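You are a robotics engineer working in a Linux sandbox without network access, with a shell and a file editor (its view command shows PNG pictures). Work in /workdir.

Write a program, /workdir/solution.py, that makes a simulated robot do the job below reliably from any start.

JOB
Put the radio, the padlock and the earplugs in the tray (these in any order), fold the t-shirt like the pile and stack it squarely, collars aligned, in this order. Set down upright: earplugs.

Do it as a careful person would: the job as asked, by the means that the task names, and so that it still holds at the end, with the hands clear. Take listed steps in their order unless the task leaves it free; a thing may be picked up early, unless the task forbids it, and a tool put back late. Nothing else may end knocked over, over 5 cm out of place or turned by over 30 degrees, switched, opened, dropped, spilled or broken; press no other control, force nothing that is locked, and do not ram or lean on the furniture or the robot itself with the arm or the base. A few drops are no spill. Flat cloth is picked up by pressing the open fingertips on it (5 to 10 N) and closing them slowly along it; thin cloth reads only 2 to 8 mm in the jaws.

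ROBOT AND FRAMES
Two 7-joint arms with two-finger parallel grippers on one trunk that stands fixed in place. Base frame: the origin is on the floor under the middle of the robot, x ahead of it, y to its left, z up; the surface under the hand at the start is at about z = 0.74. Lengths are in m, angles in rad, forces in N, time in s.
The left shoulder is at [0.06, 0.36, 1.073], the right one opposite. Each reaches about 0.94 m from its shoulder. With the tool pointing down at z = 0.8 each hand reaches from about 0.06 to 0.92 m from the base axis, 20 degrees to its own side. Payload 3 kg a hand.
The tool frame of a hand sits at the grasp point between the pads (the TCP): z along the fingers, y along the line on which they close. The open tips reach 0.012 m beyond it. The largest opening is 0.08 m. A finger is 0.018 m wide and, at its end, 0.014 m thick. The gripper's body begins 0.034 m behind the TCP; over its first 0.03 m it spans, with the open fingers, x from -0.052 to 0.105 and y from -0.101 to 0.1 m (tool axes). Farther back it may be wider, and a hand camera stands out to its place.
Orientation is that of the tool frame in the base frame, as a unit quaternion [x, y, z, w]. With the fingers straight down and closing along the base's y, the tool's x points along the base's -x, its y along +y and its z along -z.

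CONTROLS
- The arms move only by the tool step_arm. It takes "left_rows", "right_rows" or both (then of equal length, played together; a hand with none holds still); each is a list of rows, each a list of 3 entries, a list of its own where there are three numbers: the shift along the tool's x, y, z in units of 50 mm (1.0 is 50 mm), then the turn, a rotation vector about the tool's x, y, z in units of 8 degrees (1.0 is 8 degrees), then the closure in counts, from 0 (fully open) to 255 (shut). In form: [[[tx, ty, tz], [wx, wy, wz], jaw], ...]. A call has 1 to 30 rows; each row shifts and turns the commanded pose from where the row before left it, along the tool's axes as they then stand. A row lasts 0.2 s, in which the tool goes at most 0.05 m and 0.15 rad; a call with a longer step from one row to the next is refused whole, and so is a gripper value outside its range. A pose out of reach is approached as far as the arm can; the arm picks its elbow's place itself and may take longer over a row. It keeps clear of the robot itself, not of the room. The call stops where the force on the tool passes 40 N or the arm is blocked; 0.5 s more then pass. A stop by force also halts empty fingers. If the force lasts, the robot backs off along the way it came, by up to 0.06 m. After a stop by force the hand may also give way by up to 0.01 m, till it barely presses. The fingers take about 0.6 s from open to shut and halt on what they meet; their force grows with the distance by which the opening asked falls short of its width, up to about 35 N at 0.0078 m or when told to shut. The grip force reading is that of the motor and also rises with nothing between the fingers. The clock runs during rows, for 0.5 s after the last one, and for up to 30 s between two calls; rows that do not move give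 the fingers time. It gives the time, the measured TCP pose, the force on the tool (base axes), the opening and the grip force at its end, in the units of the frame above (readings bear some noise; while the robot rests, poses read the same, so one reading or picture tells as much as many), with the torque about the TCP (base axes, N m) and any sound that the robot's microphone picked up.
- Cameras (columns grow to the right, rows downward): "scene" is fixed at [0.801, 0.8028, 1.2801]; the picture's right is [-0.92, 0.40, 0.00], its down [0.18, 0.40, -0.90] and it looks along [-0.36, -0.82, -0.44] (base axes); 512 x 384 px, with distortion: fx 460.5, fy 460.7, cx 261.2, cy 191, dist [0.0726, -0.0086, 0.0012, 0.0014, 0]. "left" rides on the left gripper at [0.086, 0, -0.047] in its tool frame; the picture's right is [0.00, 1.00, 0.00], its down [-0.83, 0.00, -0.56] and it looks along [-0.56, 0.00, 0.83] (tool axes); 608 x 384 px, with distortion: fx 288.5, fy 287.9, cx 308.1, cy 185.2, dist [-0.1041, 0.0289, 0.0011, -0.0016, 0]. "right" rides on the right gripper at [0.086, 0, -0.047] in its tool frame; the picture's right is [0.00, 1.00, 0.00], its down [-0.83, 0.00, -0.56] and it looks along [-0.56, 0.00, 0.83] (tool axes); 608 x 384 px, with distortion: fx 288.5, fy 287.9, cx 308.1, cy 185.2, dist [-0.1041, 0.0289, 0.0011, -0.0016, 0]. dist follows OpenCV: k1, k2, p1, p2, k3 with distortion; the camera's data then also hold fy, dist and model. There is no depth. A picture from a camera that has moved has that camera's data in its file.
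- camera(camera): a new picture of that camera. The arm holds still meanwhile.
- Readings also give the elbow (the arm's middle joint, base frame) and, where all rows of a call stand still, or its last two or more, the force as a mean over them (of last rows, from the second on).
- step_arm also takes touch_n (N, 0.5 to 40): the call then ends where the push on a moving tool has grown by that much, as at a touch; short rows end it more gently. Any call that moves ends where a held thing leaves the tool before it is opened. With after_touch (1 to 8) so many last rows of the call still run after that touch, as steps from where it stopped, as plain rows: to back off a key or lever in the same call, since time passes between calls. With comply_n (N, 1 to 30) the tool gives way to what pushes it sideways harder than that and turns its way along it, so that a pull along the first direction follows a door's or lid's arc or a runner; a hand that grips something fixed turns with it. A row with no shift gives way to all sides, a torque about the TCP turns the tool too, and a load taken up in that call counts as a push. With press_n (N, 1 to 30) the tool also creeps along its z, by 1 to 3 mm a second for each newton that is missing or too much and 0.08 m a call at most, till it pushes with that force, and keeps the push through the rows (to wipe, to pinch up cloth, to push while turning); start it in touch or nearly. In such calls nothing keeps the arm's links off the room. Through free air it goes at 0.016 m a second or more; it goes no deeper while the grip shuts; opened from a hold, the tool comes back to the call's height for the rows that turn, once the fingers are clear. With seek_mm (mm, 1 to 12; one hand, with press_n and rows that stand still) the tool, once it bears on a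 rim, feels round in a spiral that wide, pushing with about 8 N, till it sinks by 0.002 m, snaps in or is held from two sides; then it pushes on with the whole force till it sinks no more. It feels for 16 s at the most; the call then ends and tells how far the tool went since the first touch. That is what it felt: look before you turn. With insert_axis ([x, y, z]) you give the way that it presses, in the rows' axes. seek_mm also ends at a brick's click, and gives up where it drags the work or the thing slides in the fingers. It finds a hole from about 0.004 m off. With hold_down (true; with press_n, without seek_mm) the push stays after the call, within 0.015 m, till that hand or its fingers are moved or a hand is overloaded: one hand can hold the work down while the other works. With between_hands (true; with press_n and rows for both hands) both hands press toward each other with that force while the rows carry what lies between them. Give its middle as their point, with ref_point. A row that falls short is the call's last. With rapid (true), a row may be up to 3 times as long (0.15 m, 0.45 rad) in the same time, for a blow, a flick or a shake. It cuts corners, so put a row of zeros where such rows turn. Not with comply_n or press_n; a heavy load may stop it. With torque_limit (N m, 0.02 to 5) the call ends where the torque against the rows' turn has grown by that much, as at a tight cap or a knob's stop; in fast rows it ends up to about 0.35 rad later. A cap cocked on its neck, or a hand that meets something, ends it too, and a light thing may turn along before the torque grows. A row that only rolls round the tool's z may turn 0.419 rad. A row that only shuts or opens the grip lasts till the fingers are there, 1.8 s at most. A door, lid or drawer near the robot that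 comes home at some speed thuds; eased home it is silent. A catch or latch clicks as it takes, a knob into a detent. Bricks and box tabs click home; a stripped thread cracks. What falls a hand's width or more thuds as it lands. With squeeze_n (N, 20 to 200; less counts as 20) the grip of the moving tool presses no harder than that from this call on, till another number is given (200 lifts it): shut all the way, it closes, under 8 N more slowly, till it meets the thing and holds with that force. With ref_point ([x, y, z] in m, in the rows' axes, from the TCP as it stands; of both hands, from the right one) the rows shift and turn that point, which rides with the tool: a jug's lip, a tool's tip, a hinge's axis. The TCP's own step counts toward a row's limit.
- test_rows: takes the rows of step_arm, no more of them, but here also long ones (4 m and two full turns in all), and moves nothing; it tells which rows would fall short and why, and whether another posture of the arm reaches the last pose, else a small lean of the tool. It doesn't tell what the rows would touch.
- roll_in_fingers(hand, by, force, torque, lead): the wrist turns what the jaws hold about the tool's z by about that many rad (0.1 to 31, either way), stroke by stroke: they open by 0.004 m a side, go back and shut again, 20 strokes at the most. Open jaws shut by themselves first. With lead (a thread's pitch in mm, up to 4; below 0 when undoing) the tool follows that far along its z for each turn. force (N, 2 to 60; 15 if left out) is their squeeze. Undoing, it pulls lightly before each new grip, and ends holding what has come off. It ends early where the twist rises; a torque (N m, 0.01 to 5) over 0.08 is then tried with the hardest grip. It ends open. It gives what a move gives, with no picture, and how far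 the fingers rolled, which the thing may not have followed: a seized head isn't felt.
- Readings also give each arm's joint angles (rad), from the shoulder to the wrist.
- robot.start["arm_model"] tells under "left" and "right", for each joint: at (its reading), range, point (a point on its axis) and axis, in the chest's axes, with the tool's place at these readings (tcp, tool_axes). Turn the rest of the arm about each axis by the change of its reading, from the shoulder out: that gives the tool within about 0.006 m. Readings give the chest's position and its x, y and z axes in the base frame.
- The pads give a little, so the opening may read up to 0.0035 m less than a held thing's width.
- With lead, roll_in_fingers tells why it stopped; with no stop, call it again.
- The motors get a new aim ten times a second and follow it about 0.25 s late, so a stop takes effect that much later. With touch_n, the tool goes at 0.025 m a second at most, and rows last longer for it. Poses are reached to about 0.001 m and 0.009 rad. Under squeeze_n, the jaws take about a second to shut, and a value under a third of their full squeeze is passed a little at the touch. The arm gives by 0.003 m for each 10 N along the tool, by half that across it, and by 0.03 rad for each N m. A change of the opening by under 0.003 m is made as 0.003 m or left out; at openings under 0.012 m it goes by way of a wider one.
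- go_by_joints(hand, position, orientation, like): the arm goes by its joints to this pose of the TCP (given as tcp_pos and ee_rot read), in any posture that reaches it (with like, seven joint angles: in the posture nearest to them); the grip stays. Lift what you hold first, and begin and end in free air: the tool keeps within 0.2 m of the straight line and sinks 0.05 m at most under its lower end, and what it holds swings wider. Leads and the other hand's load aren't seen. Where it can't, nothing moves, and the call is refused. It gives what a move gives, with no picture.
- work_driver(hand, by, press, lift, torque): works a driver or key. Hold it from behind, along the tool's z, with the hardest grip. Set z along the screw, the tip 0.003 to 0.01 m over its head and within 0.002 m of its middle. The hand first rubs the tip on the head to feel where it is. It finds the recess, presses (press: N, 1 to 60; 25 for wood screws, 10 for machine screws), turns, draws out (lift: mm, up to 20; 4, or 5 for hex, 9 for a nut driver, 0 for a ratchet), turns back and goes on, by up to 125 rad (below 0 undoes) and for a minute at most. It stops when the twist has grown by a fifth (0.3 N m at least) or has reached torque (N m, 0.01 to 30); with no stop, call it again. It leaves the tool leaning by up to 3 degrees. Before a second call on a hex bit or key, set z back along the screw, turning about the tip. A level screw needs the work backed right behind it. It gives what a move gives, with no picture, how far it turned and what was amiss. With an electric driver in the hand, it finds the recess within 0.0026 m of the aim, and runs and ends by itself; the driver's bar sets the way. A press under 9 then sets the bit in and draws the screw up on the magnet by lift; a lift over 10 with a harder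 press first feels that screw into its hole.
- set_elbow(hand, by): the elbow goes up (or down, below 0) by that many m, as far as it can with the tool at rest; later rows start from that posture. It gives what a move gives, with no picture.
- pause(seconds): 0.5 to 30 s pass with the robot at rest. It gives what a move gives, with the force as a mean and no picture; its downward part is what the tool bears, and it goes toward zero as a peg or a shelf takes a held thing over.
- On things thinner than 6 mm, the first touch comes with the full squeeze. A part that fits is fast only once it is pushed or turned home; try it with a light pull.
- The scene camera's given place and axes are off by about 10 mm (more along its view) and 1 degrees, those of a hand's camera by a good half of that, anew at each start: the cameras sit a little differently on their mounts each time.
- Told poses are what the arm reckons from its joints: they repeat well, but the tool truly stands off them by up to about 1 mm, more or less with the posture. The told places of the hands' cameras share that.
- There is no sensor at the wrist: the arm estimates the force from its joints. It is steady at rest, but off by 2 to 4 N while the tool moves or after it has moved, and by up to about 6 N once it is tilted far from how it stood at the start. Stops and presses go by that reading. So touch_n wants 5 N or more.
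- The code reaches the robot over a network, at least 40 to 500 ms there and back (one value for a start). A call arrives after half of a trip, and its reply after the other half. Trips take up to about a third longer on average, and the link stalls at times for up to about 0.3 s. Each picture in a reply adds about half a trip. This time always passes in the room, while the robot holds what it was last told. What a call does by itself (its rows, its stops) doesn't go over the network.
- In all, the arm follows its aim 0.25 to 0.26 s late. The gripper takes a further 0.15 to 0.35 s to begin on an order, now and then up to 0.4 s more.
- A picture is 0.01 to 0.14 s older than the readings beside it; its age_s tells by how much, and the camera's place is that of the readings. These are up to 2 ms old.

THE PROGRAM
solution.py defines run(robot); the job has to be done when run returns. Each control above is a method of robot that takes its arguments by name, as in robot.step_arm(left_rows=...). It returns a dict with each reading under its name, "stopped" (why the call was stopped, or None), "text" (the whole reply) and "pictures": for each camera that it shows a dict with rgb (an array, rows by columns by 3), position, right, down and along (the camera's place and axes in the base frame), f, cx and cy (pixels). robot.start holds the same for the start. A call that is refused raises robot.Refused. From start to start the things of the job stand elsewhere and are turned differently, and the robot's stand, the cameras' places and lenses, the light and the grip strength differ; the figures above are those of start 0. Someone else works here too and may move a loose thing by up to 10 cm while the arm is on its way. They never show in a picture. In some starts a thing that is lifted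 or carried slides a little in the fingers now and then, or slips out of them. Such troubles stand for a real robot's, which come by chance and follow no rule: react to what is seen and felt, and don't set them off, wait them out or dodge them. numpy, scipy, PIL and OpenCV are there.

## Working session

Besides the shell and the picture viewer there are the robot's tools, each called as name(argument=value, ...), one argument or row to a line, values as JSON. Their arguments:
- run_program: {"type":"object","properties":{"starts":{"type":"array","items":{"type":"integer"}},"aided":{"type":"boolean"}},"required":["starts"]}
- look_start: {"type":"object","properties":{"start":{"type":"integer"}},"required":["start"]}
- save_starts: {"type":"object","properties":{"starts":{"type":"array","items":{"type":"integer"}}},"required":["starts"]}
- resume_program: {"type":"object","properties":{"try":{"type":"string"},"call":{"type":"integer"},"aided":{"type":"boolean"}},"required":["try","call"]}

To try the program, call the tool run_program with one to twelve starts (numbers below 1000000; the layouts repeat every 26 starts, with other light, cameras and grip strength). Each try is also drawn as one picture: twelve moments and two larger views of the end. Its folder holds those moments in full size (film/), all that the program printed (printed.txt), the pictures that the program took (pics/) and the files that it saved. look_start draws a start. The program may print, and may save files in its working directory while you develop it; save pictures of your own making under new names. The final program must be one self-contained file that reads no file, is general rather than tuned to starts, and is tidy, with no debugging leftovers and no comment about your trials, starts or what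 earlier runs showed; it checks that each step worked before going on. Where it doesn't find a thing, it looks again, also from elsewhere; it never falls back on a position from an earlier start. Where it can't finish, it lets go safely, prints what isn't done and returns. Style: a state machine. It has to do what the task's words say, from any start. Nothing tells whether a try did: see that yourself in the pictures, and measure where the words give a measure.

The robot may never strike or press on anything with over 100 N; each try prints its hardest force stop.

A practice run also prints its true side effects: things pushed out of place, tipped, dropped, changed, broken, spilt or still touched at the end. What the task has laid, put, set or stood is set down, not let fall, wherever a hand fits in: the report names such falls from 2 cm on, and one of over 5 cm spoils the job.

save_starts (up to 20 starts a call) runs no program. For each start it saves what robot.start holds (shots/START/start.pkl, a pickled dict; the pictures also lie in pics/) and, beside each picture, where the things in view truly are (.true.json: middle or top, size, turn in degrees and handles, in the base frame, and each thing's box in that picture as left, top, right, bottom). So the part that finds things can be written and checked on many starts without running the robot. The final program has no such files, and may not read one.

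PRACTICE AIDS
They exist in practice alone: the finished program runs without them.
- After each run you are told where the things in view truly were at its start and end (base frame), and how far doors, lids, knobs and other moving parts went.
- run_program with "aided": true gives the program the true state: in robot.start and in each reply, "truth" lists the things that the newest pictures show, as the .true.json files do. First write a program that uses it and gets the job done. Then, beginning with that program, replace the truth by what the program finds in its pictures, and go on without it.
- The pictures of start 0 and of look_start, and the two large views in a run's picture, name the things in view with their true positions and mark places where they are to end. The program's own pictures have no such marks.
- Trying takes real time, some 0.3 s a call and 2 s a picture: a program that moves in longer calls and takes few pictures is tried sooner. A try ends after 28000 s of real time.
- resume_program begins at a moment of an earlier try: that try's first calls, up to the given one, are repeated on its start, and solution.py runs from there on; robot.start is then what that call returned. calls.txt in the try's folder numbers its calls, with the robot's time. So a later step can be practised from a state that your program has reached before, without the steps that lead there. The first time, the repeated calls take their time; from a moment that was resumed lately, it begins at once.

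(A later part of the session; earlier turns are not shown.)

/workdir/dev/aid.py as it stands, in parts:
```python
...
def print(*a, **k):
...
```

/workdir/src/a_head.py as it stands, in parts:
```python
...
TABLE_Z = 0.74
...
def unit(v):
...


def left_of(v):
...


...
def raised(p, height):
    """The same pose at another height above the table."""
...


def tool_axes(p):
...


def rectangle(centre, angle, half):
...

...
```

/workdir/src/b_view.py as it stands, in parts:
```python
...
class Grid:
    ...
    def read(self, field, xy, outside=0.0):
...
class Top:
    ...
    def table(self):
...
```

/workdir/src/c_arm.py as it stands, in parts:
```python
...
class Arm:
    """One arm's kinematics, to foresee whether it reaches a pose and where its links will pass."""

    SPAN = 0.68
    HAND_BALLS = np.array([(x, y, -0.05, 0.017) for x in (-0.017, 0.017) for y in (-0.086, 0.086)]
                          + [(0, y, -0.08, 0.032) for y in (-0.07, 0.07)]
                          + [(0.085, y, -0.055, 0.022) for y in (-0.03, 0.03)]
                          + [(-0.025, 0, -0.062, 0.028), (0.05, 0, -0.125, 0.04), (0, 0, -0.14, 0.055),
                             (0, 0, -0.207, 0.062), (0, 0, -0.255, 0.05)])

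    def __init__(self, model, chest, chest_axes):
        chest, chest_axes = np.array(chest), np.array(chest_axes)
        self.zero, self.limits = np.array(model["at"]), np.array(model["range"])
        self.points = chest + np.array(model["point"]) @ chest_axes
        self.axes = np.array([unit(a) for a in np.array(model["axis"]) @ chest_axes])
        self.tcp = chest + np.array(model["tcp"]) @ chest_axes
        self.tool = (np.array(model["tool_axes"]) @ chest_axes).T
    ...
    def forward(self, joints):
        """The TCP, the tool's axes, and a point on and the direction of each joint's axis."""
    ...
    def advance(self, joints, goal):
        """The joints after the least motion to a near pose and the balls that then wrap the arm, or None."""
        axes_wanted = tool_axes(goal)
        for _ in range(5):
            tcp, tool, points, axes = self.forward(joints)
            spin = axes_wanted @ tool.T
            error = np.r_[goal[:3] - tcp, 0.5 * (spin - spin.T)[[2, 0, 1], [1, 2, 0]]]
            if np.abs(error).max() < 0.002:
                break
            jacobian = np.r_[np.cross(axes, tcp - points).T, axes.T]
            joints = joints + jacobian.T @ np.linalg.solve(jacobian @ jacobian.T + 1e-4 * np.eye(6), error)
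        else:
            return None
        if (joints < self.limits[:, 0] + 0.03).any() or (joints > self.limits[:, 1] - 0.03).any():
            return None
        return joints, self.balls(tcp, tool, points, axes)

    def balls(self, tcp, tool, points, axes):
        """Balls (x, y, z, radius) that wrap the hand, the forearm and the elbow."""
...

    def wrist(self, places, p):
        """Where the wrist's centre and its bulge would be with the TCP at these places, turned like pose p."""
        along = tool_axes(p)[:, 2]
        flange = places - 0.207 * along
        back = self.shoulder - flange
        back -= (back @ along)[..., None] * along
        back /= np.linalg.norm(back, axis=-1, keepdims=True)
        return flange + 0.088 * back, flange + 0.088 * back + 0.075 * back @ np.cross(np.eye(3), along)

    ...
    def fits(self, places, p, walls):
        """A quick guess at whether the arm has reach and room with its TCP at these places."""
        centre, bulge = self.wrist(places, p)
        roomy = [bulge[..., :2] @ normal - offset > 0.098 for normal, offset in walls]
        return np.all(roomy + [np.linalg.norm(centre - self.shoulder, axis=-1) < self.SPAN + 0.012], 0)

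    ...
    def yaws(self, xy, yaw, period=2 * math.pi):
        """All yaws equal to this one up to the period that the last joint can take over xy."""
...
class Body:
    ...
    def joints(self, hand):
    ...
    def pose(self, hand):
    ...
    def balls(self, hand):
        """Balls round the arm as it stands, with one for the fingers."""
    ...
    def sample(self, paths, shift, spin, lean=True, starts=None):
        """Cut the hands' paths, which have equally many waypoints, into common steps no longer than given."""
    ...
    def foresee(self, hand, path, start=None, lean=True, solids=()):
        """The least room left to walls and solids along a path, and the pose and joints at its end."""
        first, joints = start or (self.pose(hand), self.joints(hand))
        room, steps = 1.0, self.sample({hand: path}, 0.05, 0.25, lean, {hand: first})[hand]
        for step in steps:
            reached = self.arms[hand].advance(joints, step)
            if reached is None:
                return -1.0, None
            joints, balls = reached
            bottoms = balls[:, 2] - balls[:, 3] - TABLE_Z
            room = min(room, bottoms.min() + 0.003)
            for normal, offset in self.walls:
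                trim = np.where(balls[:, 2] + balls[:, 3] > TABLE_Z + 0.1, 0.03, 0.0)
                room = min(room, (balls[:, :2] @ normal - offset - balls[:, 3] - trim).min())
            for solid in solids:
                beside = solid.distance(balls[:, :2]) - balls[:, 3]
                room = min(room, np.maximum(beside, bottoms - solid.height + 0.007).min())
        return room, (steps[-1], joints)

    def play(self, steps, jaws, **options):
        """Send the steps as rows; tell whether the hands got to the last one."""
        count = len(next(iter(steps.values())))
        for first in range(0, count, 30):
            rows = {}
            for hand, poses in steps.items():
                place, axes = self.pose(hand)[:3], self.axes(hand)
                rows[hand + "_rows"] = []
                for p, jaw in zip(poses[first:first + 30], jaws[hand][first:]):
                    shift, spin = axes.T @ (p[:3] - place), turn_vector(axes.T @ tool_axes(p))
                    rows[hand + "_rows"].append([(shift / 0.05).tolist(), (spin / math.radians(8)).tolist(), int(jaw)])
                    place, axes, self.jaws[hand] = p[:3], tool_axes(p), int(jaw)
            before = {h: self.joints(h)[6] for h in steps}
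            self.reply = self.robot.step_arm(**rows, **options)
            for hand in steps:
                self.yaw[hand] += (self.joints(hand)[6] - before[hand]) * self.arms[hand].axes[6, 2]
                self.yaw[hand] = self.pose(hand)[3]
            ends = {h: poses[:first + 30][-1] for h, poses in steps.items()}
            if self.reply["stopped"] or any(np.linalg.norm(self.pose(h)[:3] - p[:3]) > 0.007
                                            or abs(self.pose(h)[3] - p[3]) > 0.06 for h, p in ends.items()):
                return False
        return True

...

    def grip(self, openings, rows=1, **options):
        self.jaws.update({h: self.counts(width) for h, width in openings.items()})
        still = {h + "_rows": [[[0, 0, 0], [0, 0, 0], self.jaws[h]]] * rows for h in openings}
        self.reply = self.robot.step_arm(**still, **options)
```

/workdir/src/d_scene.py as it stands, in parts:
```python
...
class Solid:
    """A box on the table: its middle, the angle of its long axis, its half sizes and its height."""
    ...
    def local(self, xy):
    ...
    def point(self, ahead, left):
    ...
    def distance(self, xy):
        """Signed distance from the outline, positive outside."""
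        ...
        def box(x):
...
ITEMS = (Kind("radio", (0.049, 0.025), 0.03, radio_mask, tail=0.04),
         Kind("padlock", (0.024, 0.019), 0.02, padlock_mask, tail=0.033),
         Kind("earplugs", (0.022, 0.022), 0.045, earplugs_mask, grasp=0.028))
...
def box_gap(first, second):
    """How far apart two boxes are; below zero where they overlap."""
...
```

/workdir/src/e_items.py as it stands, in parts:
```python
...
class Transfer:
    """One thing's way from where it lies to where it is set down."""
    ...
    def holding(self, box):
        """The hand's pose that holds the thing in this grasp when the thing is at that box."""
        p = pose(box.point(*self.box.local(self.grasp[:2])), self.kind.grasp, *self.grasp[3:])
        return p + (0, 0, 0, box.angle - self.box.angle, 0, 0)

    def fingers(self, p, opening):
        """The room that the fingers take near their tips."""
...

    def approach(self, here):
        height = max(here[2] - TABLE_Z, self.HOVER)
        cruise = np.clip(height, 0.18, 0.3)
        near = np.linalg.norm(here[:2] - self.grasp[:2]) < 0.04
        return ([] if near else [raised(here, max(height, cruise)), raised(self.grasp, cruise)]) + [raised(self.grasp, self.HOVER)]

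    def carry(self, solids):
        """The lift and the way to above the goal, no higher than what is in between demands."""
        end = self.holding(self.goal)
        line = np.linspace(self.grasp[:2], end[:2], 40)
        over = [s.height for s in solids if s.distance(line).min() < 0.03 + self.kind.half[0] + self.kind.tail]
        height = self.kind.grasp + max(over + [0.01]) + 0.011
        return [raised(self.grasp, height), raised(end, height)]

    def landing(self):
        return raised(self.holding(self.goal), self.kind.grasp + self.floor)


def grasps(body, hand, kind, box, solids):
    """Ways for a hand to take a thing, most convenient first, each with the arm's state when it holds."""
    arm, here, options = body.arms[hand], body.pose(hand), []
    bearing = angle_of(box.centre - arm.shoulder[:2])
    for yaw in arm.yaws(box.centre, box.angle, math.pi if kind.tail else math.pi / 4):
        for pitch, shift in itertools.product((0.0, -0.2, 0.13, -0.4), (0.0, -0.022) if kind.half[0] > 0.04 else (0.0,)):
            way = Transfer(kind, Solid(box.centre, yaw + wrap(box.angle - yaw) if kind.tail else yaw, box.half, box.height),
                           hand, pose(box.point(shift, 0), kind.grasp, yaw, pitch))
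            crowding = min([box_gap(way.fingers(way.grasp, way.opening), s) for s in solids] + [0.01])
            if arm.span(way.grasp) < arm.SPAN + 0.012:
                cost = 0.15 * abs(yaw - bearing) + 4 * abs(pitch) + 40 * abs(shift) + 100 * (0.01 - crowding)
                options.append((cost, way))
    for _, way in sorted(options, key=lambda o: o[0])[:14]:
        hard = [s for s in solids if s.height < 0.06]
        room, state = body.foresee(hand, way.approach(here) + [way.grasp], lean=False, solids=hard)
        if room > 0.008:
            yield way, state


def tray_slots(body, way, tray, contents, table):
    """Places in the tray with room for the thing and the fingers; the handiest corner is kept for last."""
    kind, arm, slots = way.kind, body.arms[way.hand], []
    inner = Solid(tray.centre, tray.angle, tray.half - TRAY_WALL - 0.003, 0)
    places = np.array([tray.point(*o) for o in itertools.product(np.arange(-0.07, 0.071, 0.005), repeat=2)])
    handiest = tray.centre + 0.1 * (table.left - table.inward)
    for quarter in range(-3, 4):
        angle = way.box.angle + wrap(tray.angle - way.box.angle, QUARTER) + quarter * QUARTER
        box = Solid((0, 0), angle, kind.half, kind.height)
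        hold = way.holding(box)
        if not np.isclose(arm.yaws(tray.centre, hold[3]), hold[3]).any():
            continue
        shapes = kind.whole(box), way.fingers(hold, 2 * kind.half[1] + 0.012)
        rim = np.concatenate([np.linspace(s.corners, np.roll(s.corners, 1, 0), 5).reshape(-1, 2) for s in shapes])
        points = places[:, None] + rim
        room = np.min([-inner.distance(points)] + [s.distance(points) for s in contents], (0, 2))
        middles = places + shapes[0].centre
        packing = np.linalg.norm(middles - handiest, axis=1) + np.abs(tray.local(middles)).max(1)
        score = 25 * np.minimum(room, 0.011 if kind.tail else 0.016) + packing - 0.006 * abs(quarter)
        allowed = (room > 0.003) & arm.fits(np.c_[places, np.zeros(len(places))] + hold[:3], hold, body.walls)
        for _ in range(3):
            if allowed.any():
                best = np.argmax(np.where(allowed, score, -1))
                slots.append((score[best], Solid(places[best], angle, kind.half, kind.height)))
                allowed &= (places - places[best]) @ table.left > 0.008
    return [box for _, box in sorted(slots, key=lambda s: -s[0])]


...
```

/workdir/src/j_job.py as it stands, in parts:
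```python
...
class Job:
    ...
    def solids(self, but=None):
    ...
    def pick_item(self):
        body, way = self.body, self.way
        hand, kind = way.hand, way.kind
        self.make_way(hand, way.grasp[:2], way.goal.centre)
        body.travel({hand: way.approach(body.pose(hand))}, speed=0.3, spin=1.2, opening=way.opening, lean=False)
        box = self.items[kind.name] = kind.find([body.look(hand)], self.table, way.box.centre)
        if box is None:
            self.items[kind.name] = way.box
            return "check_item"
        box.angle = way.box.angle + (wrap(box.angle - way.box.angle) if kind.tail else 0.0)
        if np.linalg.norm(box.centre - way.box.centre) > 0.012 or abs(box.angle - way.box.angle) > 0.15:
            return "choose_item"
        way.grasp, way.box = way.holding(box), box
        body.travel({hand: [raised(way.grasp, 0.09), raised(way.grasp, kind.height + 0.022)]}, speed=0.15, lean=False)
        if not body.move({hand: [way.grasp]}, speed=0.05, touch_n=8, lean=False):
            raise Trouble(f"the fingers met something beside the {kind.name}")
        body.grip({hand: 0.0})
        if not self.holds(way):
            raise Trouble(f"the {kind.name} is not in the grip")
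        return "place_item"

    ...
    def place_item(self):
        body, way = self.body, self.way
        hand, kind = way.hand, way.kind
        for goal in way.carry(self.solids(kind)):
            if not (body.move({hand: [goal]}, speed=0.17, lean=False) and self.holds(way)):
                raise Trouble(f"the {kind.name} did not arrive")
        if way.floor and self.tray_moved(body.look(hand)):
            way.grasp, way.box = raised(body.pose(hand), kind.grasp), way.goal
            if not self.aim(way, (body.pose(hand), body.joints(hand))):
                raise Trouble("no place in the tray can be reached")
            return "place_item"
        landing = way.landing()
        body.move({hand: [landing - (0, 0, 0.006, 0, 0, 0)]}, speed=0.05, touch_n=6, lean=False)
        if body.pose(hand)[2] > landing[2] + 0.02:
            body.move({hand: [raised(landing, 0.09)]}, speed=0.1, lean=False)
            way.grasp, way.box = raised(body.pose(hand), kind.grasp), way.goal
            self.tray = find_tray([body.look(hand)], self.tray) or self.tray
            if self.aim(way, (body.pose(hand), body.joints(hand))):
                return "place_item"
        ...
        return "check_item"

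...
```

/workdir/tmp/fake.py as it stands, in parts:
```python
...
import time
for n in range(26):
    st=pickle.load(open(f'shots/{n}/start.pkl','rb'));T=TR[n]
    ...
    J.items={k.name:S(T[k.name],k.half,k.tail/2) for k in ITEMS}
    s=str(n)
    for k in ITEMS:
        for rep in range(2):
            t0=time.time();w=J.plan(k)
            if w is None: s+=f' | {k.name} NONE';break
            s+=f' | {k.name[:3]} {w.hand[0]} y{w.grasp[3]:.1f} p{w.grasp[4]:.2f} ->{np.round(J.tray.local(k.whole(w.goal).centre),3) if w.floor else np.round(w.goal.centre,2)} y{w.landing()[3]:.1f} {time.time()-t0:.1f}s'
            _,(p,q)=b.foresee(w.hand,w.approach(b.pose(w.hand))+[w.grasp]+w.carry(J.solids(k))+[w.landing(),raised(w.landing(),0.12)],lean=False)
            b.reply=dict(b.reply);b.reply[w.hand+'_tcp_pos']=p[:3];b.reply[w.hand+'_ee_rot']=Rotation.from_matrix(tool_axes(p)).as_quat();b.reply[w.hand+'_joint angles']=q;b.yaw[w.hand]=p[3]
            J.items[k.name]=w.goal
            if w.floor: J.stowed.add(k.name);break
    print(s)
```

View /workdir/tmp/a.png

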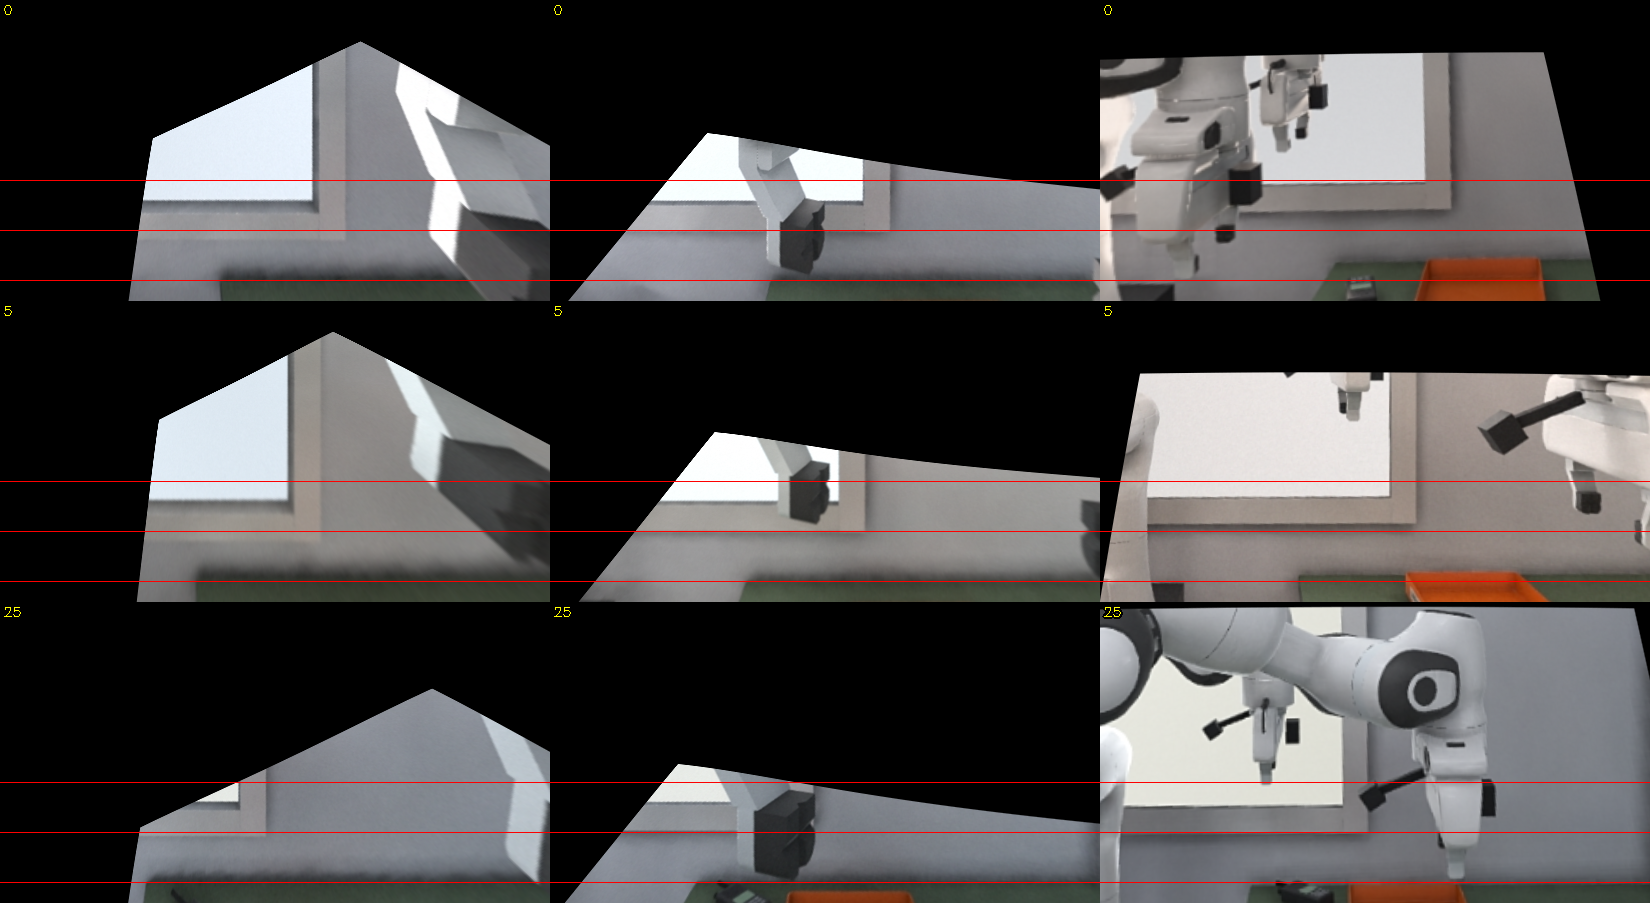

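```bash
cd /workdir && python3 - <<'E'
s=open('src/c_arm.py').read()
s=s.replace('''                          + [(0.085, y, -0.055, 0.022) for y in (-0.03, 0.03)]
                          + [(-0.025, 0, -0.062, 0.028), (0.05, 0, -0.125, 0.04), (0, 0, -0.14, 0.055),
                             (0, 0, -0.207, 0.062), (0, 0, -0.255, 0.05)])''','''                          + [(0.088, 0, -0.055, 0.022), (-0.032, 0, -0.058, 0.024), (0.05, 0, -0.125, 0.04),
                             (0, 0, -0.14, 0.055), (0, 0, -0.207, 0.062), (0, 0, -0.255, 0.05)])''')
s=s.replace("TABLE_Z + 0.1, 0.03, 0.0)","TABLE_Z + 0.11, 0.02, 0.0)").replace("offset > 0.098","offset > 0.087")
open('src/c_arm.py','w').write(s)
s=open('src/e_items.py').read()
s=s.replace('''        """The hand's pose that holds the thing in this grasp when the thing is at that box."""
        p = pose(box.point(*self.box.local(self.grasp[:2])), self.kind.grasp, *self.grasp[3:])
        return p + (0, 0, 0, box.angle - self.box.angle, 0, 0)
''','''        """The hand's pose that holds the thing level in this grasp when the thing is at that box."""
        return pose(box.point(*self.box.local(self.grasp[:2])), self.grasp[2] - TABLE_Z,
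                    self.grasp[3] + box.angle - self.box.angle, self.grasp[4])
''')
s=s.replace("return raised(self.holding(self.goal), self.kind.grasp + self.floor)","return self.holding(self.goal) + (0, 0, self.floor, 0, 0, 0)")
s=s.replace("height = self.kind.grasp + max(over + [0.01]) + 0.011","height = self.grasp[2] - TABLE_Z + max(over + [0.01]) + 0.011")
old=s[s.index("    for yaw in arm.yaws(box.centre, box.angle,"):s.index("        hard = [s for s in solids if s.height < 0.06]\n        room, state")]
s=s.replace(old,'''    long = kind.half[0] > 0.04
    for yaw in arm.yaws(box.centre, box.angle, math.pi if kind.tail else math.pi / 4):
        facing = Solid(box.centre, box.angle if kind.tail else yaw, box.half, box.height)
        for pitch, roll, shift in itertools.product((0.0, -0.2, 0.13, -0.4), (0.0, -0.17, 0.17) if long else (0.0,),
                                                    (0.0, -0.022) if long else (0.0,)):
            way = Transfer(kind, facing, hand, pose(box.point(shift, 0), kind.grasp + 0.025 * abs(roll), yaw, pitch, roll))
            if arm.fits(way.grasp[:3], way.grasp, body.walls):
                crowding = min([box_gap(way.fingers(way.grasp, way.opening), s) for s in solids] + [0.01])
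                cost = 0.15 * abs(yaw - bearing) + 4 * abs(pitch) + 12 * abs(roll) + 40 * abs(shift) - 100 * crowding
                options.append((cost, way))
    for _, way in sorted(options, key=lambda o: o[0])[:40]:
''')
s=s.replace('''    handiest = tray.centre + 0.1 * (table.left - table.inward)
''','''    handiest = max(rectangle(tray.centre, tray.angle, inner.half - 0.035), key=lambda c: c @ (table.left - table.inward))
''')
s=s.replace('''        score = 25 *''','''        kept = np.linalg.norm(points[:, :len(rim) // 2] - handiest, axis=-1).min(1)
        packing -= 5 * np.maximum(0.04 - kept, 0) if kind.tail else 0
        score = 25 *''')
open('src/e_items.py','w').write(s)
s=open('src/j_job.py').read()
s=s.replace("way.grasp, way.box = way.holding(box), box\n","way.grasp[:4], way.box = way.holding(box)[:4], box\n")
s=s.replace("way.grasp, way.box = raised(body.pose(hand), kind.grasp), way.goal","way.grasp, way.box = way.holding(way.goal), way.goal")
open('src/j_job.py','w').write(s)
E
PYTHONPATH=$PYTHONPATH:tmp python3 tmp/fake.py
```

```text
0 | rad r y1.3 p0.00 ->[ 0.035 -0.01 ] y1.6 0.1s | pad r y1.2 p0.00 ->[-0.046 -0.035] y0.0 0.1s | ear r y4.2 p-0.20 ->[-0.045  0.015] y1.6 0.1s
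1 | rad r y-1.4 p0.00 ->[ 0.035 -0.01 ] y-1.6 0.1s | pad r y0.5 p0.00 ->[-0.048 -0.025] y0.0 0.1s | ear r y0.9 p0.00 ->[-0.045  0.025] y1.6 0.1s
2 | rad r y0.3 p0.00 ->[ 0.02 -0.03] y-0.0 0.1s | pad r y-0.0 p0.00 ->[0.045 0.044] y-1.6 0.0s | ear r y1.2 p0.00 ->[-0.035  0.055] y1.6 0.1s
3 | rad r y-1.4 p0.00 ->[0.035 0.   ] y-1.6 0.1s | pad r y0.9 p0.00 ->[-0.045 -0.008] y-1.6 0.1s | ear l y0.2 p0.00 ->[0.41 0.23] y0.2 0.0s | ear r y1.0 p0.00 ->[-0.045  0.065] y-1.6 0.1s
4 | rad r y1.2 p0.00 ->[ 0.035 -0.01 ] y1.6 0.0s | pad r y1.0 p0.00 ->[-0.048 -0.035] y0.0 0.0s | ear l y1.0 p0.00 ->[0.51 0.14] y1.0 0.0s | ear r y1.0 p0.00 ->[-0.045  0.015] y1.6 0.1s
5 | rad r y1.7 p0.00 ->[ 0.035 -0.01 ] y1.6 0.1s | pad r y-0.7 p0.00 ->[-0.046 -0.025] y0.0 0.0s | ear r y1.6 p0.00 ->[-0.045  0.025] y1.6 0.1s
6 | rad r y-0.9 p0.00 ->[ 0.035 -0.01 ] y-1.6 0.1s | pad r y-0.6 p0.00 ->[-0.045 -0.031] y-1.6 0.1s | ear r y0.9 p0.00 ->[-0.045  0.06 ] y-1.6 0.1s
7 | rad r y1.8 p0.00 ->[0.035 0.005] y1.6 0.1s | pad r y0.4 p0.00 ->[-0.048 -0.025] y-0.0 0.0s | ear r y1.0 p0.13 ->[-0.045  0.025] y-1.6 0.1s
8 | rad r y-0.5 p0.00 ->[ 0.02 -0.03] y0.0 0.1s | pad r y-0.6 p0.00 ->[0.045 0.044] y1.6 0.1s | ear r y1.0 p0.00 ->[-0.035  0.055] y1.6 0.1s
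9 | rad r y-1.6 p0.00 ->[ 0.035 -0.01 ] y-1.6 0.1s | pad r y0.8 p0.00 ->[-0.046 -0.035] y0.0 0.0s | ear r y1.6 p0.00 ->[-0.045  0.015] y1.6 0.1s
10 | rad r y-0.3 p0.00 ->[ 0.035 -0.01 ] y-1.6 0.1s | pad r y2.2 p0.00 ->[-0.048 -0.025] y0.0 0.1s | ear r y1.1 p0.00 ->[-0.045  0.06 ] y1.6 0.1s
11 | rad r y1.0 p0.00 ->[ 0.035 -0.01 ] y1.6 0.1s | pad r y0.5 p0.00 ->[-0.046 -0.025] y0.0 0.0s | ear l y-0.4 p0.00 ->[0.46 0.2 ] y-0.4 0.0s | ear r y1.2 p0.00 ->[-0.045  0.025] y1.6 0.1s
12 | rad r y1.0 p0.00 ->[ 0.035 -0.01 ] y1.6 0.0s | pad r y0.5 p0.00 ->[-0.047 -0.015] y0.0 0.1s | ear r y0.8 p0.00 ->[-0.045  0.06 ] y-1.6 0.1s
13 | rad r y-1.4 p0.00 ->[ 0.035 -0.01 ] y-1.6 0.1s | pad r y1.4 p0.00 ->[-0.045  0.002] y-1.6 0.1s | ear l y-0.3 p0.00 ->[0.46 0.14] y-0.3 1.6s | ear l y-0.3 p0.00 ->[0.46 0.14] y-0.3 1.5s
14 | radio NONE | pad l y-0.7 p0.00 ->[ 0.54 -0.15] y-0.7 0.1s | pad l y-0.7 p0.00 ->[ 0.54 -0.15] y-0.7 0.1s | ear l y-0.2 p0.00 ->[0.46 0.18] y-0.2 0.2s | ear l y-0.2 p0.00 ->[0.46 0.18] y-0.2 0.3s
15 | rad r y-0.5 p0.00 ->[0.02 0.03] y-1.2 0.1s | pad r y-0.3 p0.00 ->[ 0.022 -0.045] y-1.2 0.1s | ear r y1.3 p0.00 ->[-0.07 -0.03] y-1.2 0.1s
16 | rad r y0.3 p0.00 ->[ 0.02 -0.03] y0.0 0.1s | padlock NONE | ear r y0.6 p0.00 ->[0.035 0.055] y-1.6 0.1s
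17 | rad r y0.2 p0.00 ->[ 0.035 -0.01 ] y-1.6 0.1s | pad r y-1.1 p0.00 ->[-0.045 -0.003] y-1.6 0.1s | ear r y4.3 p-0.40 ->[-0.045  0.065] y1.6 0.1s
18 | rad r y0.6 p0.00 ->[ 0.03 -0.01] y1.6 0.0s | pad r y-0.6 p0.00 ->[-0.048 -0.035] y0.0 0.0s | ear r y-0.6 p0.00 ->[-0.07  0.04] y0.0 0.1s
19 | rad r y-1.4 p0.00 ->[ 0.035 -0.005] y-1.6 0.1s | pad r y1.1 p0.00 ->[-0.045 -0.041] y-1.6 0.1s | ear l y0.3 p0.00 ->[0.56 0.1 ] y0.3 0.0s | ear r y0.3 p0.00 ->[-0.045  0.06 ] y-1.6 0.1s
20 | rad r y-0.6 p0.00 ->[ 0.02 -0.03] y0.0 0.1s | pad r y-0.9 p0.00 ->[0.045 0.044] y1.6 0.0s | ear r y1.1 p0.00 ->[-0.035  0.055] y1.6 0.1s
21 | rad l y-0.6 p0.00 ->[-0.025  0.035] y0.8 0.1s | padlock NONE | earplugs NONE
22 | rad r y-0.3 p0.00 ->[ 0.035 -0.01 ] y-1.6 0.0s | pad r y-0.6 p0.00 ->[-0.046 -0.025] y0.0 0.0s | ear r y1.1 p0.13 ->[-0.045  0.025] y-1.6 0.1s
23 | rad r y-1.7 p0.00 ->[ 0.035 -0.01 ] y-1.6 0.1s | pad r y-0.5 p0.00 ->[-0.048 -0.015] y0.0 0.1s | ear r y0.7 p0.00 ->[-0.045  0.06 ] y-1.6 0.1s
24 | rad r y0.7 p0.00 ->[ 0.02 -0.03] y0.0 0.1s | pad r y-0.3 p0.00 ->[0.045 0.044] y-1.6 0.0s | ear r y3.6 p-0.40 ->[-0.035  0.055] y1.6 0.1s
25 | radio NONE | pad r y1.5 p0.00 ->[ 0.047 -0.035] y0.0 0.0s | ear r y1.0 p0.00 ->[0.035 0.055] y1.6 0.1s
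```

```bash
cd /workdir && cat > tmp/t.py <<'E'
src=open('tmp/fake.py').read().replace('for n in range(26):','for n in (13,14,16,25):').replace("    s=str(n)\n","""    s=str(n)
    bl=b.balls('right');print(n,'start',b.pose('right'),b.joints('right'),'room',(bl[:,:2]@b.walls[0][0]-b.walls[0][1]-bl[:,3]))
    k=ITEMS[1 if n==16 else 0];box=J.items[k.name];arm=b.arms['right']
    for yaw in arm.yaws(box.centre,box.angle,math.pi):
      for pitch,roll,shift in ((0,0,0),(0,0.17,-0.022),(0,-0.17,-0.022),(-0.2,0,0),(0.13,0,0)):
        w=Transfer(k,box,'right',pose(box.point(shift,0),0.018,yaw,pitch,roll))
        room,stt=b.foresee('right',w.approach(b.pose('right'))+[w.grasp],lean=False)
        if stt:
            bl=arm.balls(*arm.forward(stt[1]));c=bl[:,:2]@b.walls[0][0]-b.walls[0][1]-bl[:,3]-0.02*(bl[:,2]+bl[:,3]>0.85)
            print('   ',w.grasp,'room %.3f end %.3f ball %d'%(room,c.min(),c.argmin()),arm.fits(w.grasp[:3],w.grasp,b.walls),'elbow',arm.forward(stt[1])[2][3])
""")
exec(src)
E
PYTHONPATH=$PYTHONPATH:tmp python3 tmp/t.py
```

```text
13 start [ 0.468 -0.24   1.006  0.     0.002  0.   ] [ 0.152 -0.284  0.133  2.56   0.049  0.864  0.248] room [0.194 0.366 0.194 0.366 0.195 0.335 0.275 0.273 0.257 0.242 0.235 0.247 0.078 0.155 0.141 0.21  0.146 0.128 0.236]
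    [ 0.451 -0.318  0.758 -1.361  0.     0.   ] room 0.042 end 0.042 ball 16 True elbow [ 0.25  -0.363  1.339]
    [ 0.446 -0.297  0.758 -1.361  0.     0.17 ] room 0.039 end 0.050 ball 16 True elbow [ 0.256 -0.33   1.332]
    [ 0.446 -0.297  0.758 -1.361  0.    -0.17 ] room 0.039 end 0.049 ball 12 True elbow [ 0.251 -0.358  1.338]
    [ 0.451 -0.318  0.758 -1.361 -0.2    0.   ] room 0.042 end 0.052 ball 12 True elbow [ 0.249 -0.356  1.339]
    [ 0.451 -0.318  0.758  1.78   0.     0.   ] room 0.015 end 0.081 ball 16 True elbow [ 0.245 -0.316  1.339]
    [ 0.446 -0.297  0.758  1.78   0.     0.17 ] room 0.029 end 0.090 ball 16 True elbow [ 0.243 -0.309  1.339]
    [ 0.446 -0.297  0.758  1.78   0.    -0.17 ] room 0.003 end 0.074 ball 12 True elbow [ 0.26  -0.335  1.331]
    [ 0.451 -0.318  0.758  1.78  -0.2    0.   ] room 0.028 end 0.069 ball 16 True elbow [ 0.247 -0.327  1.339]
    [ 0.451 -0.318  0.758  1.78   0.13   0.   ] room 0.005 end 0.094 ball 8 True elbow [ 0.243 -0.3    1.337]
13 | rad r y-1.4 p0.00 ->[ 0.035 -0.01 ] y-1.6 0.1s | pad r y1.4 p0.00 ->[-0.045  0.002] y-1.6 0.1s | ear l y-0.3 p0.00 ->[0.46 0.14] y-0.3 1.6s | ear l y-0.3 p0.00 ->[0.46 0.14] y-0.3 1.5s
14 start [ 0.576 -0.387  1.027  0.     0.     0.   ] [-0.058 -0.042  0.005  2.239  0.     0.944 -0.052] room [0.047 0.219 0.047 0.219 0.048 0.188 0.128 0.126 0.11  0.095 0.088 0.1   0.064 0.143 0.092 0.089 0.024 0.041 0.09 ]
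    [ 0.508 -0.371  0.758  0.524  0.     0.   ] room 0.004 end 0.018 ball 16 True elbow [ 0.266 -0.364  1.327]
    [ 0.527 -0.36   0.758  0.524  0.     0.17 ] room 0.004 end 0.029 ball 16 False elbow [ 0.275 -0.366  1.319]
    [ 0.527 -0.36   0.758  0.524  0.    -0.17 ] room 0.004 end 0.021 ball 16 True elbow [ 0.274 -0.356  1.32 ]
    [ 0.508 -0.371  0.758  0.524 -0.2    0.   ] room 0.004 end 0.021 ball 16 True elbow [ 0.271 -0.363  1.323]
    [ 0.508 -0.371  0.758  0.524  0.13   0.   ] room 0.004 end 0.039 ball 12 False elbow [ 0.269 -0.368  1.324]
14 | radio NONE | pad l y-0.7 p0.00 ->[ 0.54 -0.15] y-0.7 0.1s | pad l y-0.7 p0.00 ->[ 0.54 -0.15] y-0.7 0.1s | ear l y-0.2 p0.00 ->[0.46 0.18] y-0.2 0.2s | ear l y-0.2 p0.00 ->[0.46 0.18] y-0.2 0.2s
16 start [ 0.549 -0.363  1.044  0.     0.     0.   ] [-0.016 -0.143  0.009  2.306  0.002  0.979 -0.009] room [0.121 0.293 0.121 0.293 0.122 0.262 0.202 0.2   0.184 0.169 0.162 0.174 0.117 0.197 0.151 0.16  0.094 0.105 0.164]
    [ 0.449 -0.447  0.758  0.646  0.     0.   ] room 0.003 end 0.030 ball 16 False elbow [ 0.249 -0.383  1.338]
    [ 0.431 -0.46   0.758  0.646  0.     0.17 ] room -0.025 end 0.009 ball 4 False elbow [ 0.246 -0.383  1.34 ]
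    [ 0.431 -0.46   0.758  0.646  0.    -0.17 ] room -0.035 end -0.035 ball 16 True elbow [ 0.258 -0.384  1.331]
    [ 0.449 -0.447  0.758  0.646 -0.2    0.   ] room 0.007 end 0.007 ball 16 True elbow [ 0.25  -0.383  1.338]
    [ 0.449 -0.447  0.758  0.646  0.13   0.   ] room -0.004 end 0.026 ball 4 False elbow [ 0.256 -0.372  1.334]
16 | rad r y0.3 p0.00 ->[ 0.02 -0.03] y0.0 0.1s | padlock NONE | ear r y0.6 p0.00 ->[0.035 0.055] y-1.6 0.1s
25 start [ 0.349 -0.438  1.054  0.     0.     0.   ] [ 0.086 -0.846 -0.33   2.813 -0.267  1.161 -0.03 ] room [0.197 0.369 0.196 0.368 0.197 0.337 0.277 0.276 0.259 0.244 0.237 0.249 0.226 0.303 0.249 0.237 0.171 0.193 0.239]
    [ 0.406 -0.645  0.758 -2.478  0.     0.   ] room -0.023 end -0.014 ball 5 True elbow [ 0.232 -0.474  1.326]
    [ 0.423 -0.631  0.758 -2.478  0.     0.17 ] room -0.002 end 0.011 ball 5 True elbow [ 0.238 -0.475  1.321]
    [ 0.423 -0.631  0.758 -2.478  0.    -0.17 ] room -0.015 end -0.010 ball 5 False elbow [ 0.244 -0.468  1.321]
    [ 0.406 -0.645  0.758 -2.478 -0.2    0.   ] room -0.029 end -0.025 ball 5 False elbow [ 0.242 -0.464  1.323]
    [ 0.406 -0.645  0.758  0.663  0.     0.   ] room -0.023 end -0.015 ball 4 True elbow [ 0.291 -0.385  1.303]
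    [ 0.423 -0.631  0.758  0.663  0.     0.17 ] room -0.024 end -0.011 ball 4 False elbow [ 0.299 -0.379  1.295]
    [ 0.423 -0.631  0.758  0.663  0.    -0.17 ] room -0.002 end 0.010 ball 4 True elbow [ 0.268 -0.433  1.314]
    [ 0.406 -0.645  0.758  0.663 -0.2    0.   ] room -0.017 end -0.005 ball 4 True elbow [ 0.279 -0.403  1.311]
    [ 0.406 -0.645  0.758  0.663  0.13   0.   ] room -0.036 end -0.036 ball 16 False elbow [ 0.149 -0.563  1.313]
25 | radio NONE | pad r y1.5 p0.00 ->[ 0.047 -0.035] y0.0 0.0s | ear r y1.0 p0.00 ->[0.035 0.055] y1.6 0.1s
```

```bash
cd /workdir && python3 - <<'E'
s=open('src/c_arm.py').read()
s=s.replace('''    def wrist(self, places, p):''','''    def swivelled(self, joints, p, sideways):
        """Joints for the same pose with the elbow so far to the left of straight up."""
        for _ in range(80):
            tcp, _, points, axes = self.forward(joints)
            left = np.r_[left_of(unit((points[5] - self.shoulder)[:2])), 0]
            missing = sideways - (points[3] - self.shoulder) @ left
            free = np.linalg.svd(np.r_[np.cross(axes, tcp - points).T, axes.T])[2][-1]
            rate = free[:3] @ np.cross(axes[:3], points[3] - points[:3]) @ left
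            reached = self.advance(joints + free * np.clip(missing / rate, -0.08, 0.08), p)
            if abs(missing) < 0.004 or reached is None:
                break
            joints = reached[0]
        return joints

    def wrist(self, places, p):''')
s=s.replace('''    def grip(self, openings''','''    def swivel(self, hand, sideways):
        """Swing the elbow while the hand stays where it is."""
        here = self.pose(hand)
        joints = self.arms[hand].swivelled(self.joints(hand), here, sideways)
        if np.abs(joints - self.joints(hand)).max() > 0.08:
            self.reply = self.robot.go_by_joints(hand=hand, position=here[:3].tolist(), like=joints.tolist(),
                                                 orientation=Rotation.from_matrix(tool_axes(here)).as_quat().tolist())

    def grip(self, openings''')
s=s.replace("TABLE_Z + 0.11, 0.02, 0.0)","TABLE_Z + 0.11, 0.018, -0.008)")
old=s[s.index("        room, steps = 1.0, self.sample"):s.index("    def play(")]
s=s.replace(old,'''        steps = self.sample({hand: path}, 0.05, 0.25, lean, {hand: first})[hand]
        rooms = []
        for step in [first] + steps:
            reached = self.arms[hand].advance(joints, step)
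            if reached is None:
                return -1.0, None
            joints, balls = reached
            rooms.append(self.room(balls, solids))
        leaving = np.minimum.accumulate(np.diff(rooms) > -0.001) & (np.array(rooms[1:]) < rooms[-1])
        return min(np.array(rooms[1:])[~leaving]), (steps[-1], joints)

    def room(self, balls, solids):
        """The least room between balls and the table, the walls with what may hang on them, and solids."""
        bottoms = balls[:, 2] - balls[:, 3] - TABLE_Z
        trim = np.where(balls[:, 2] + balls[:, 3] > TABLE_Z + 0.11, 0.018, -0.008)
        return min([bottoms.min() + 0.003]
                   + [(balls[:, :2] @ normal - offset - balls[:, 3] - trim).min() for normal, offset in self.walls]
                   + [np.maximum(s.distance(balls[:, :2]) - balls[:, 3], bottoms - s.height + 0.007).min() for s in solids])

''')
s=s.replace('''        if (joints < self.limits[:, 0] + 0.03).any() or (joints > self.limits[:, 1] - 0.03).any():''','''        if (joints < self.limits[:, 0] - 0.005).any() or (joints > self.limits[:, 1] + 0.005).any():''')
open('src/c_arm.py','w').write(s)
s=open('src/e_items.py').read()
old=s[s.index("    def approach(self, here):"):s.index("    def carry(self")]
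s=s.replace(old,'''    def hover(self, p, walls):
        """The pose above p from which to look and to come down, a little off any near wall."""
        off = sum(normal * np.clip(0.17 + offset - p[:2] @ normal, 0, 0.04) for normal, offset in walls)
        return raised(np.r_[p[:2] + off, p[2:]], self.HOVER)

    def approach(self, here, walls):
        hover, height = self.hover(self.grasp, walls), here[2] - TABLE_Z
        if np.linalg.norm(here[:2] - hover[:2]) < 0.04:
            return [hover]
        return [raised(here, max(height, 0.17)), raised(hover, np.clip(height, 0.17, 0.25)), hover]

    def descent(self):
        return [raised(self.grasp, self.kind.height + 0.04), raised(self.grasp, self.kind.height + 0.022)]

''')
s=s.replace("way.approach(here) + [way.grasp]","way.approach(here, body.walls) + way.descent() + [way.grasp]")
s=s.replace("            if arm.fits(way.grasp[:3], way.grasp, body.walls):\n","            if arm.fits(way.grasp[:3], way.grasp, ()):\n")
s=s.replace("offset > 0.087","offset > 0.07")
open('src/e_items.py','w').write(s)
s=open('src/c_arm.py').read()
s=s.replace("offset > 0.087","offset > 0.065")
open('src/c_arm.py','w').write(s)
s=open('src/j_job.py').read()
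s=s.replace("way.approach(body.pose(hand))","way.approach(body.pose(hand), body.walls)").replace("[raised(way.grasp, 0.09), raised(way.grasp, kind.height + 0.022)]","way.descent()")
open('src/j_job.py','w').write(s)
s=open('tmp/fake.py').read()
s=s.replace("w.approach(b.pose(w.hand))","w.approach(b.pose(w.hand),b.walls)")
s=s.replace("    s=str(n)\n","""    s=str(n)
    def setp(h,p,q):
        b.reply=dict(b.reply);b.reply[h+'_tcp_pos']=p[:3];b.reply[h+'_ee_rot']=Rotation.from_matrix(tool_axes(p)).as_quat();b.reply[h+'_joint angles']=q;b.yaw[h]=p[3]
    if n!=21:
        _,(p,q)=b.foresee('right',[pose((0.5,-0.2),0.3)]);q=b.arms['right'].swivelled(q,p,float(sys.argv[1]));setp('right',p,q)
        if n==0: print(q)
""")
s=s.replace("            J.items[k.name]=w.goal","            s+=' e%.2f'%(b.arms[w.hand].forward(q)[2][3][1]);J.items[k.name]=w.goal")
open('tmp/fake.py','w').write(s)
E
PYTHONPATH=$PYTHONPATH:tmp python3 tmp/fake.py 0.1
```

```text
[-0.718 -0.382  1.015  2.366  0.38   1.019  0.057]
0 | rad r y1.3 p0.00 ->[ 0.035 -0.01 ] y-1.6 0.1s e-0.36 | pad r y1.2 p0.00 ->[-0.046 -0.035] y0.0 0.1s e-0.40 | ear r y4.2 p-0.20 ->[-0.045  0.015] y1.6 0.1s e-0.40
1 | rad r y-1.4 p0.00 ->[ 0.035 -0.01 ] y-1.6 0.1s e-0.27 | pad r y0.5 p0.00 ->[-0.048 -0.035] y0.0 0.1s e-0.32 | ear r y0.1 p0.00 ->[-0.045  0.015] y-1.6 0.1s e-0.27
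2 | rad r y0.3 p0.00 ->[ 0.035 -0.01 ] y-1.6 0.1s e-0.43 | pad r y-0.0 p0.00 ->[-0.045 -0.031] y-1.6 0.2s e-0.43 | ear r y1.2 p0.00 ->[-0.045  0.06 ] y-1.6 0.1s e-0.41
3 | rad r y-1.4 p0.00 ->[ 0.035 -0.01 ] y-1.6 0.1s e-0.27 | pad r y0.9 p-0.20 ->[-0.046 -0.035] y0.0 0.1s e-0.30 | ear l y0.2 p0.00 ->[0.41 0.23] y0.2 0.1s e0.34 | ear r y-0.5 p0.00 ->[-0.045  0.015] y-1.6 0.2s e-0.27
4 | rad r y1.2 p0.00 ->[ 0.035 -0.01 ] y-1.6 0.1s e-0.41 | pad r y1.0 p0.00 ->[-0.045 -0.041] y-1.6 0.1s e-0.42 | ear l y1.0 p0.00 ->[0.51 0.14] y1.0 0.1s e0.29 | ear r y1.0 p0.00 ->[-0.045  0.06 ] y-1.6 0.1s e-0.38
5 | rad r y1.7 p0.00 ->[0.035 0.   ] y-1.6 0.2s e-0.39 | pad r y2.4 p0.00 ->[-0.045 -0.041] y-1.6 0.4s e-0.36 | ear r y1.6 p0.00 ->[-0.045  0.06 ] y-1.6 0.1s e-0.33
6 | rad r y-0.9 p0.00 ->[ 0.035 -0.01 ] y-1.6 0.1s e-0.20 | pad r y-0.6 p0.00 ->[-0.048 -0.035] y0.0 0.1s e-0.25 | ear r y0.9 p0.00 ->[-0.045  0.015] y1.6 0.1s e-0.28
7 | rad r y1.8 p0.00 ->[ 0.035 -0.01 ] y-1.6 0.2s e-0.39 | pad r y0.4 p0.00 ->[-0.045 -0.031] y-1.6 0.2s e-0.38 | ear r y1.0 p0.13 ->[-0.045  0.06 ] y-1.6 0.1s e-0.35
8 | rad r y-0.5 p0.00 ->[ 0.035 -0.01 ] y-1.6 0.1s e-0.47 | padlock NONE | ear l y-0.5 p0.00 ->[0.55 0.11] y-0.5 4.9s e0.29 | ear l y-0.5 p0.00 ->[0.55 0.11] y-0.5 4.5s e0.29
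9 | rad r y-1.6 p0.00 ->[ 0.035 -0.01 ] y-1.6 0.1s e-0.56 | pad r y0.8 p0.00 ->[-0.046 -0.025] y0.0 0.0s e-0.60 | ear r y1.6 p0.00 ->[-0.045  0.025] y1.6 0.1s e-0.62
10 | rad r y-0.3 p0.00 ->[0.035 0.01 ] y-1.6 0.1s e-0.40 | pad r y2.2 p0.00 ->[-0.045 -0.021] y-1.6 0.1s e-0.39 | ear r y1.1 p0.00 ->[-0.045  0.06 ] y-1.6 0.1s e-0.38
11 | rad r y1.0 p0.13 ->[ 0.035 -0.01 ] y-1.6 0.1s e-0.30 | pad r y0.5 p0.00 ->[-0.046 -0.035] y0.0 0.1s e-0.35 | ear l y-0.4 p0.00 ->[0.46 0.2 ] y-0.4 0.0s e0.32 | ear r y1.2 p0.00 ->[-0.045  0.015] y1.6 0.1s e-0.38
12 | rad r y1.0 p0.00 ->[ 0.035 -0.01 ] y-1.6 0.1s e-0.38 | pad r y0.5 p0.00 ->[-0.047 -0.025] y0.0 0.1s e-0.39 | ear r y0.8 p0.00 ->[-0.045  0.025] y-1.6 0.1s e-0.37
13 | rad r y-1.4 p0.00 ->[ 0.035 -0.01 ] y-1.6 0.1s e-0.23 | pad r y1.4 p-0.20 ->[-0.046 -0.035] y0.0 0.1s e-0.28 | ear r y0.4 p0.00 ->[-0.045  0.015] y-1.6 0.1s e-0.23
14 | radio NONE | pad r y-0.7 p0.00 ->[ 0.049 -0.035] y0.0 0.0s e-0.27 | ear r y0.6 p0.00 ->[0.035 0.055] y-1.6 0.1s e-0.20
15 | rad r y2.7 p0.00 ->[0.02 0.03] y-1.2 0.2s e-0.36 | pad r y-0.3 p0.00 ->[ 0.022 -0.045] y-1.2 0.1s e-0.38 | ear r y1.3 p0.00 ->[-0.07 -0.03] y-1.2 0.1s e-0.35
16 | rad r y0.3 p0.00 ->[0.035 0.01 ] y-1.6 0.1s e-0.44 | padlock NONE | ear l y-0.2 p0.00 ->[0.45 0.1 ] y-0.2 4.5s e0.29 | ear l y-1.0 p0.00 ->[0.45 0.1 ] y-1.0 4.3s e0.30
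17 | rad r y0.2 p0.00 ->[ 0.02 -0.03] y0.0 0.1s e-0.28 | pad r y-1.1 p0.00 ->[0.045 0.044] y1.6 0.1s e-0.28 | ear l y0.4 p-0.20 ->[0.31 0.27] y0.4 0.5s e0.38 | ear r y1.2 p0.00 ->[-0.035  0.055] y1.6 0.1s e-0.31
18 | rad r y0.6 p0.00 ->[ 0.03 -0.01] y1.6 0.1s e-0.48 | pad r y-0.6 p0.00 ->[-0.048 -0.015] y0.0 0.1s e-0.51 | ear l y-0.6 p0.00 ->[0.56 0.08] y-0.6 1.4s e0.28 | ear l y-0.6 p0.00 ->[0.56 0.08] y-0.6 1.5s e0.28
19 | rad r y-1.4 p0.00 ->[ 0.035 -0.01 ] y-1.6 0.1s e-0.29 | pad r y1.1 p0.00 ->[-0.048 -0.035] y0.0 0.0s e-0.28 | ear l y0.3 p0.00 ->[0.56 0.1 ] y0.3 0.0s e0.27 | ear r y0.3 p0.00 ->[-0.045  0.015] y-1.6 0.1s e-0.23
20 | rad r y-0.6 p0.13 ->[ 0.035 -0.01 ] y-1.6 0.2s e-0.26 | pad r y-0.9 p0.00 ->[-0.046 -0.035] y0.0 0.1s e-0.31 | ear r y0.3 p0.00 ->[-0.045  0.015] y-1.6 0.1s e-0.26
21 | rad l y-0.6 p0.00 ->[-0.025  0.035] y0.8 0.1s e0.32 | padlock NONE | earplugs NONE
22 | rad r y2.8 p0.13 ->[ 0.035 -0.01 ] y1.6 0.1s e-0.35 | pad r y-0.6 p0.00 ->[-0.046 -0.035] y0.0 0.0s e-0.36 | ear r y1.1 p0.13 ->[-0.045  0.06 ] y1.6 0.1s e-0.39
23 | rad r y1.4 p0.00 ->[ 0.035 -0.01 ] y1.6 0.1s e-0.48 | pad r y-0.5 p0.00 ->[-0.048 -0.025] y0.0 0.1s e-0.48 | ear r y0.7 p0.00 ->[-0.045  0.025] y-1.6 0.1s e-0.42
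24 | rad r y0.7 p0.00 ->[0.035 0.   ] y-1.6 0.1s e-0.45 | pad r y-0.3 p0.00 ->[-0.045 -0.041] y-1.6 0.1s e-0.45 | ear r y3.6 p-0.40 ->[-0.045  0.06 ] y1.6 0.1s e-0.45
25 | radio NONE | pad r y1.5 p0.00 ->[ 0.047 -0.035] y0.0 0.1s e-0.47 | ear r y1.0 p0.00 ->[0.035 0.055] y1.6 0.1s e-0.50
```

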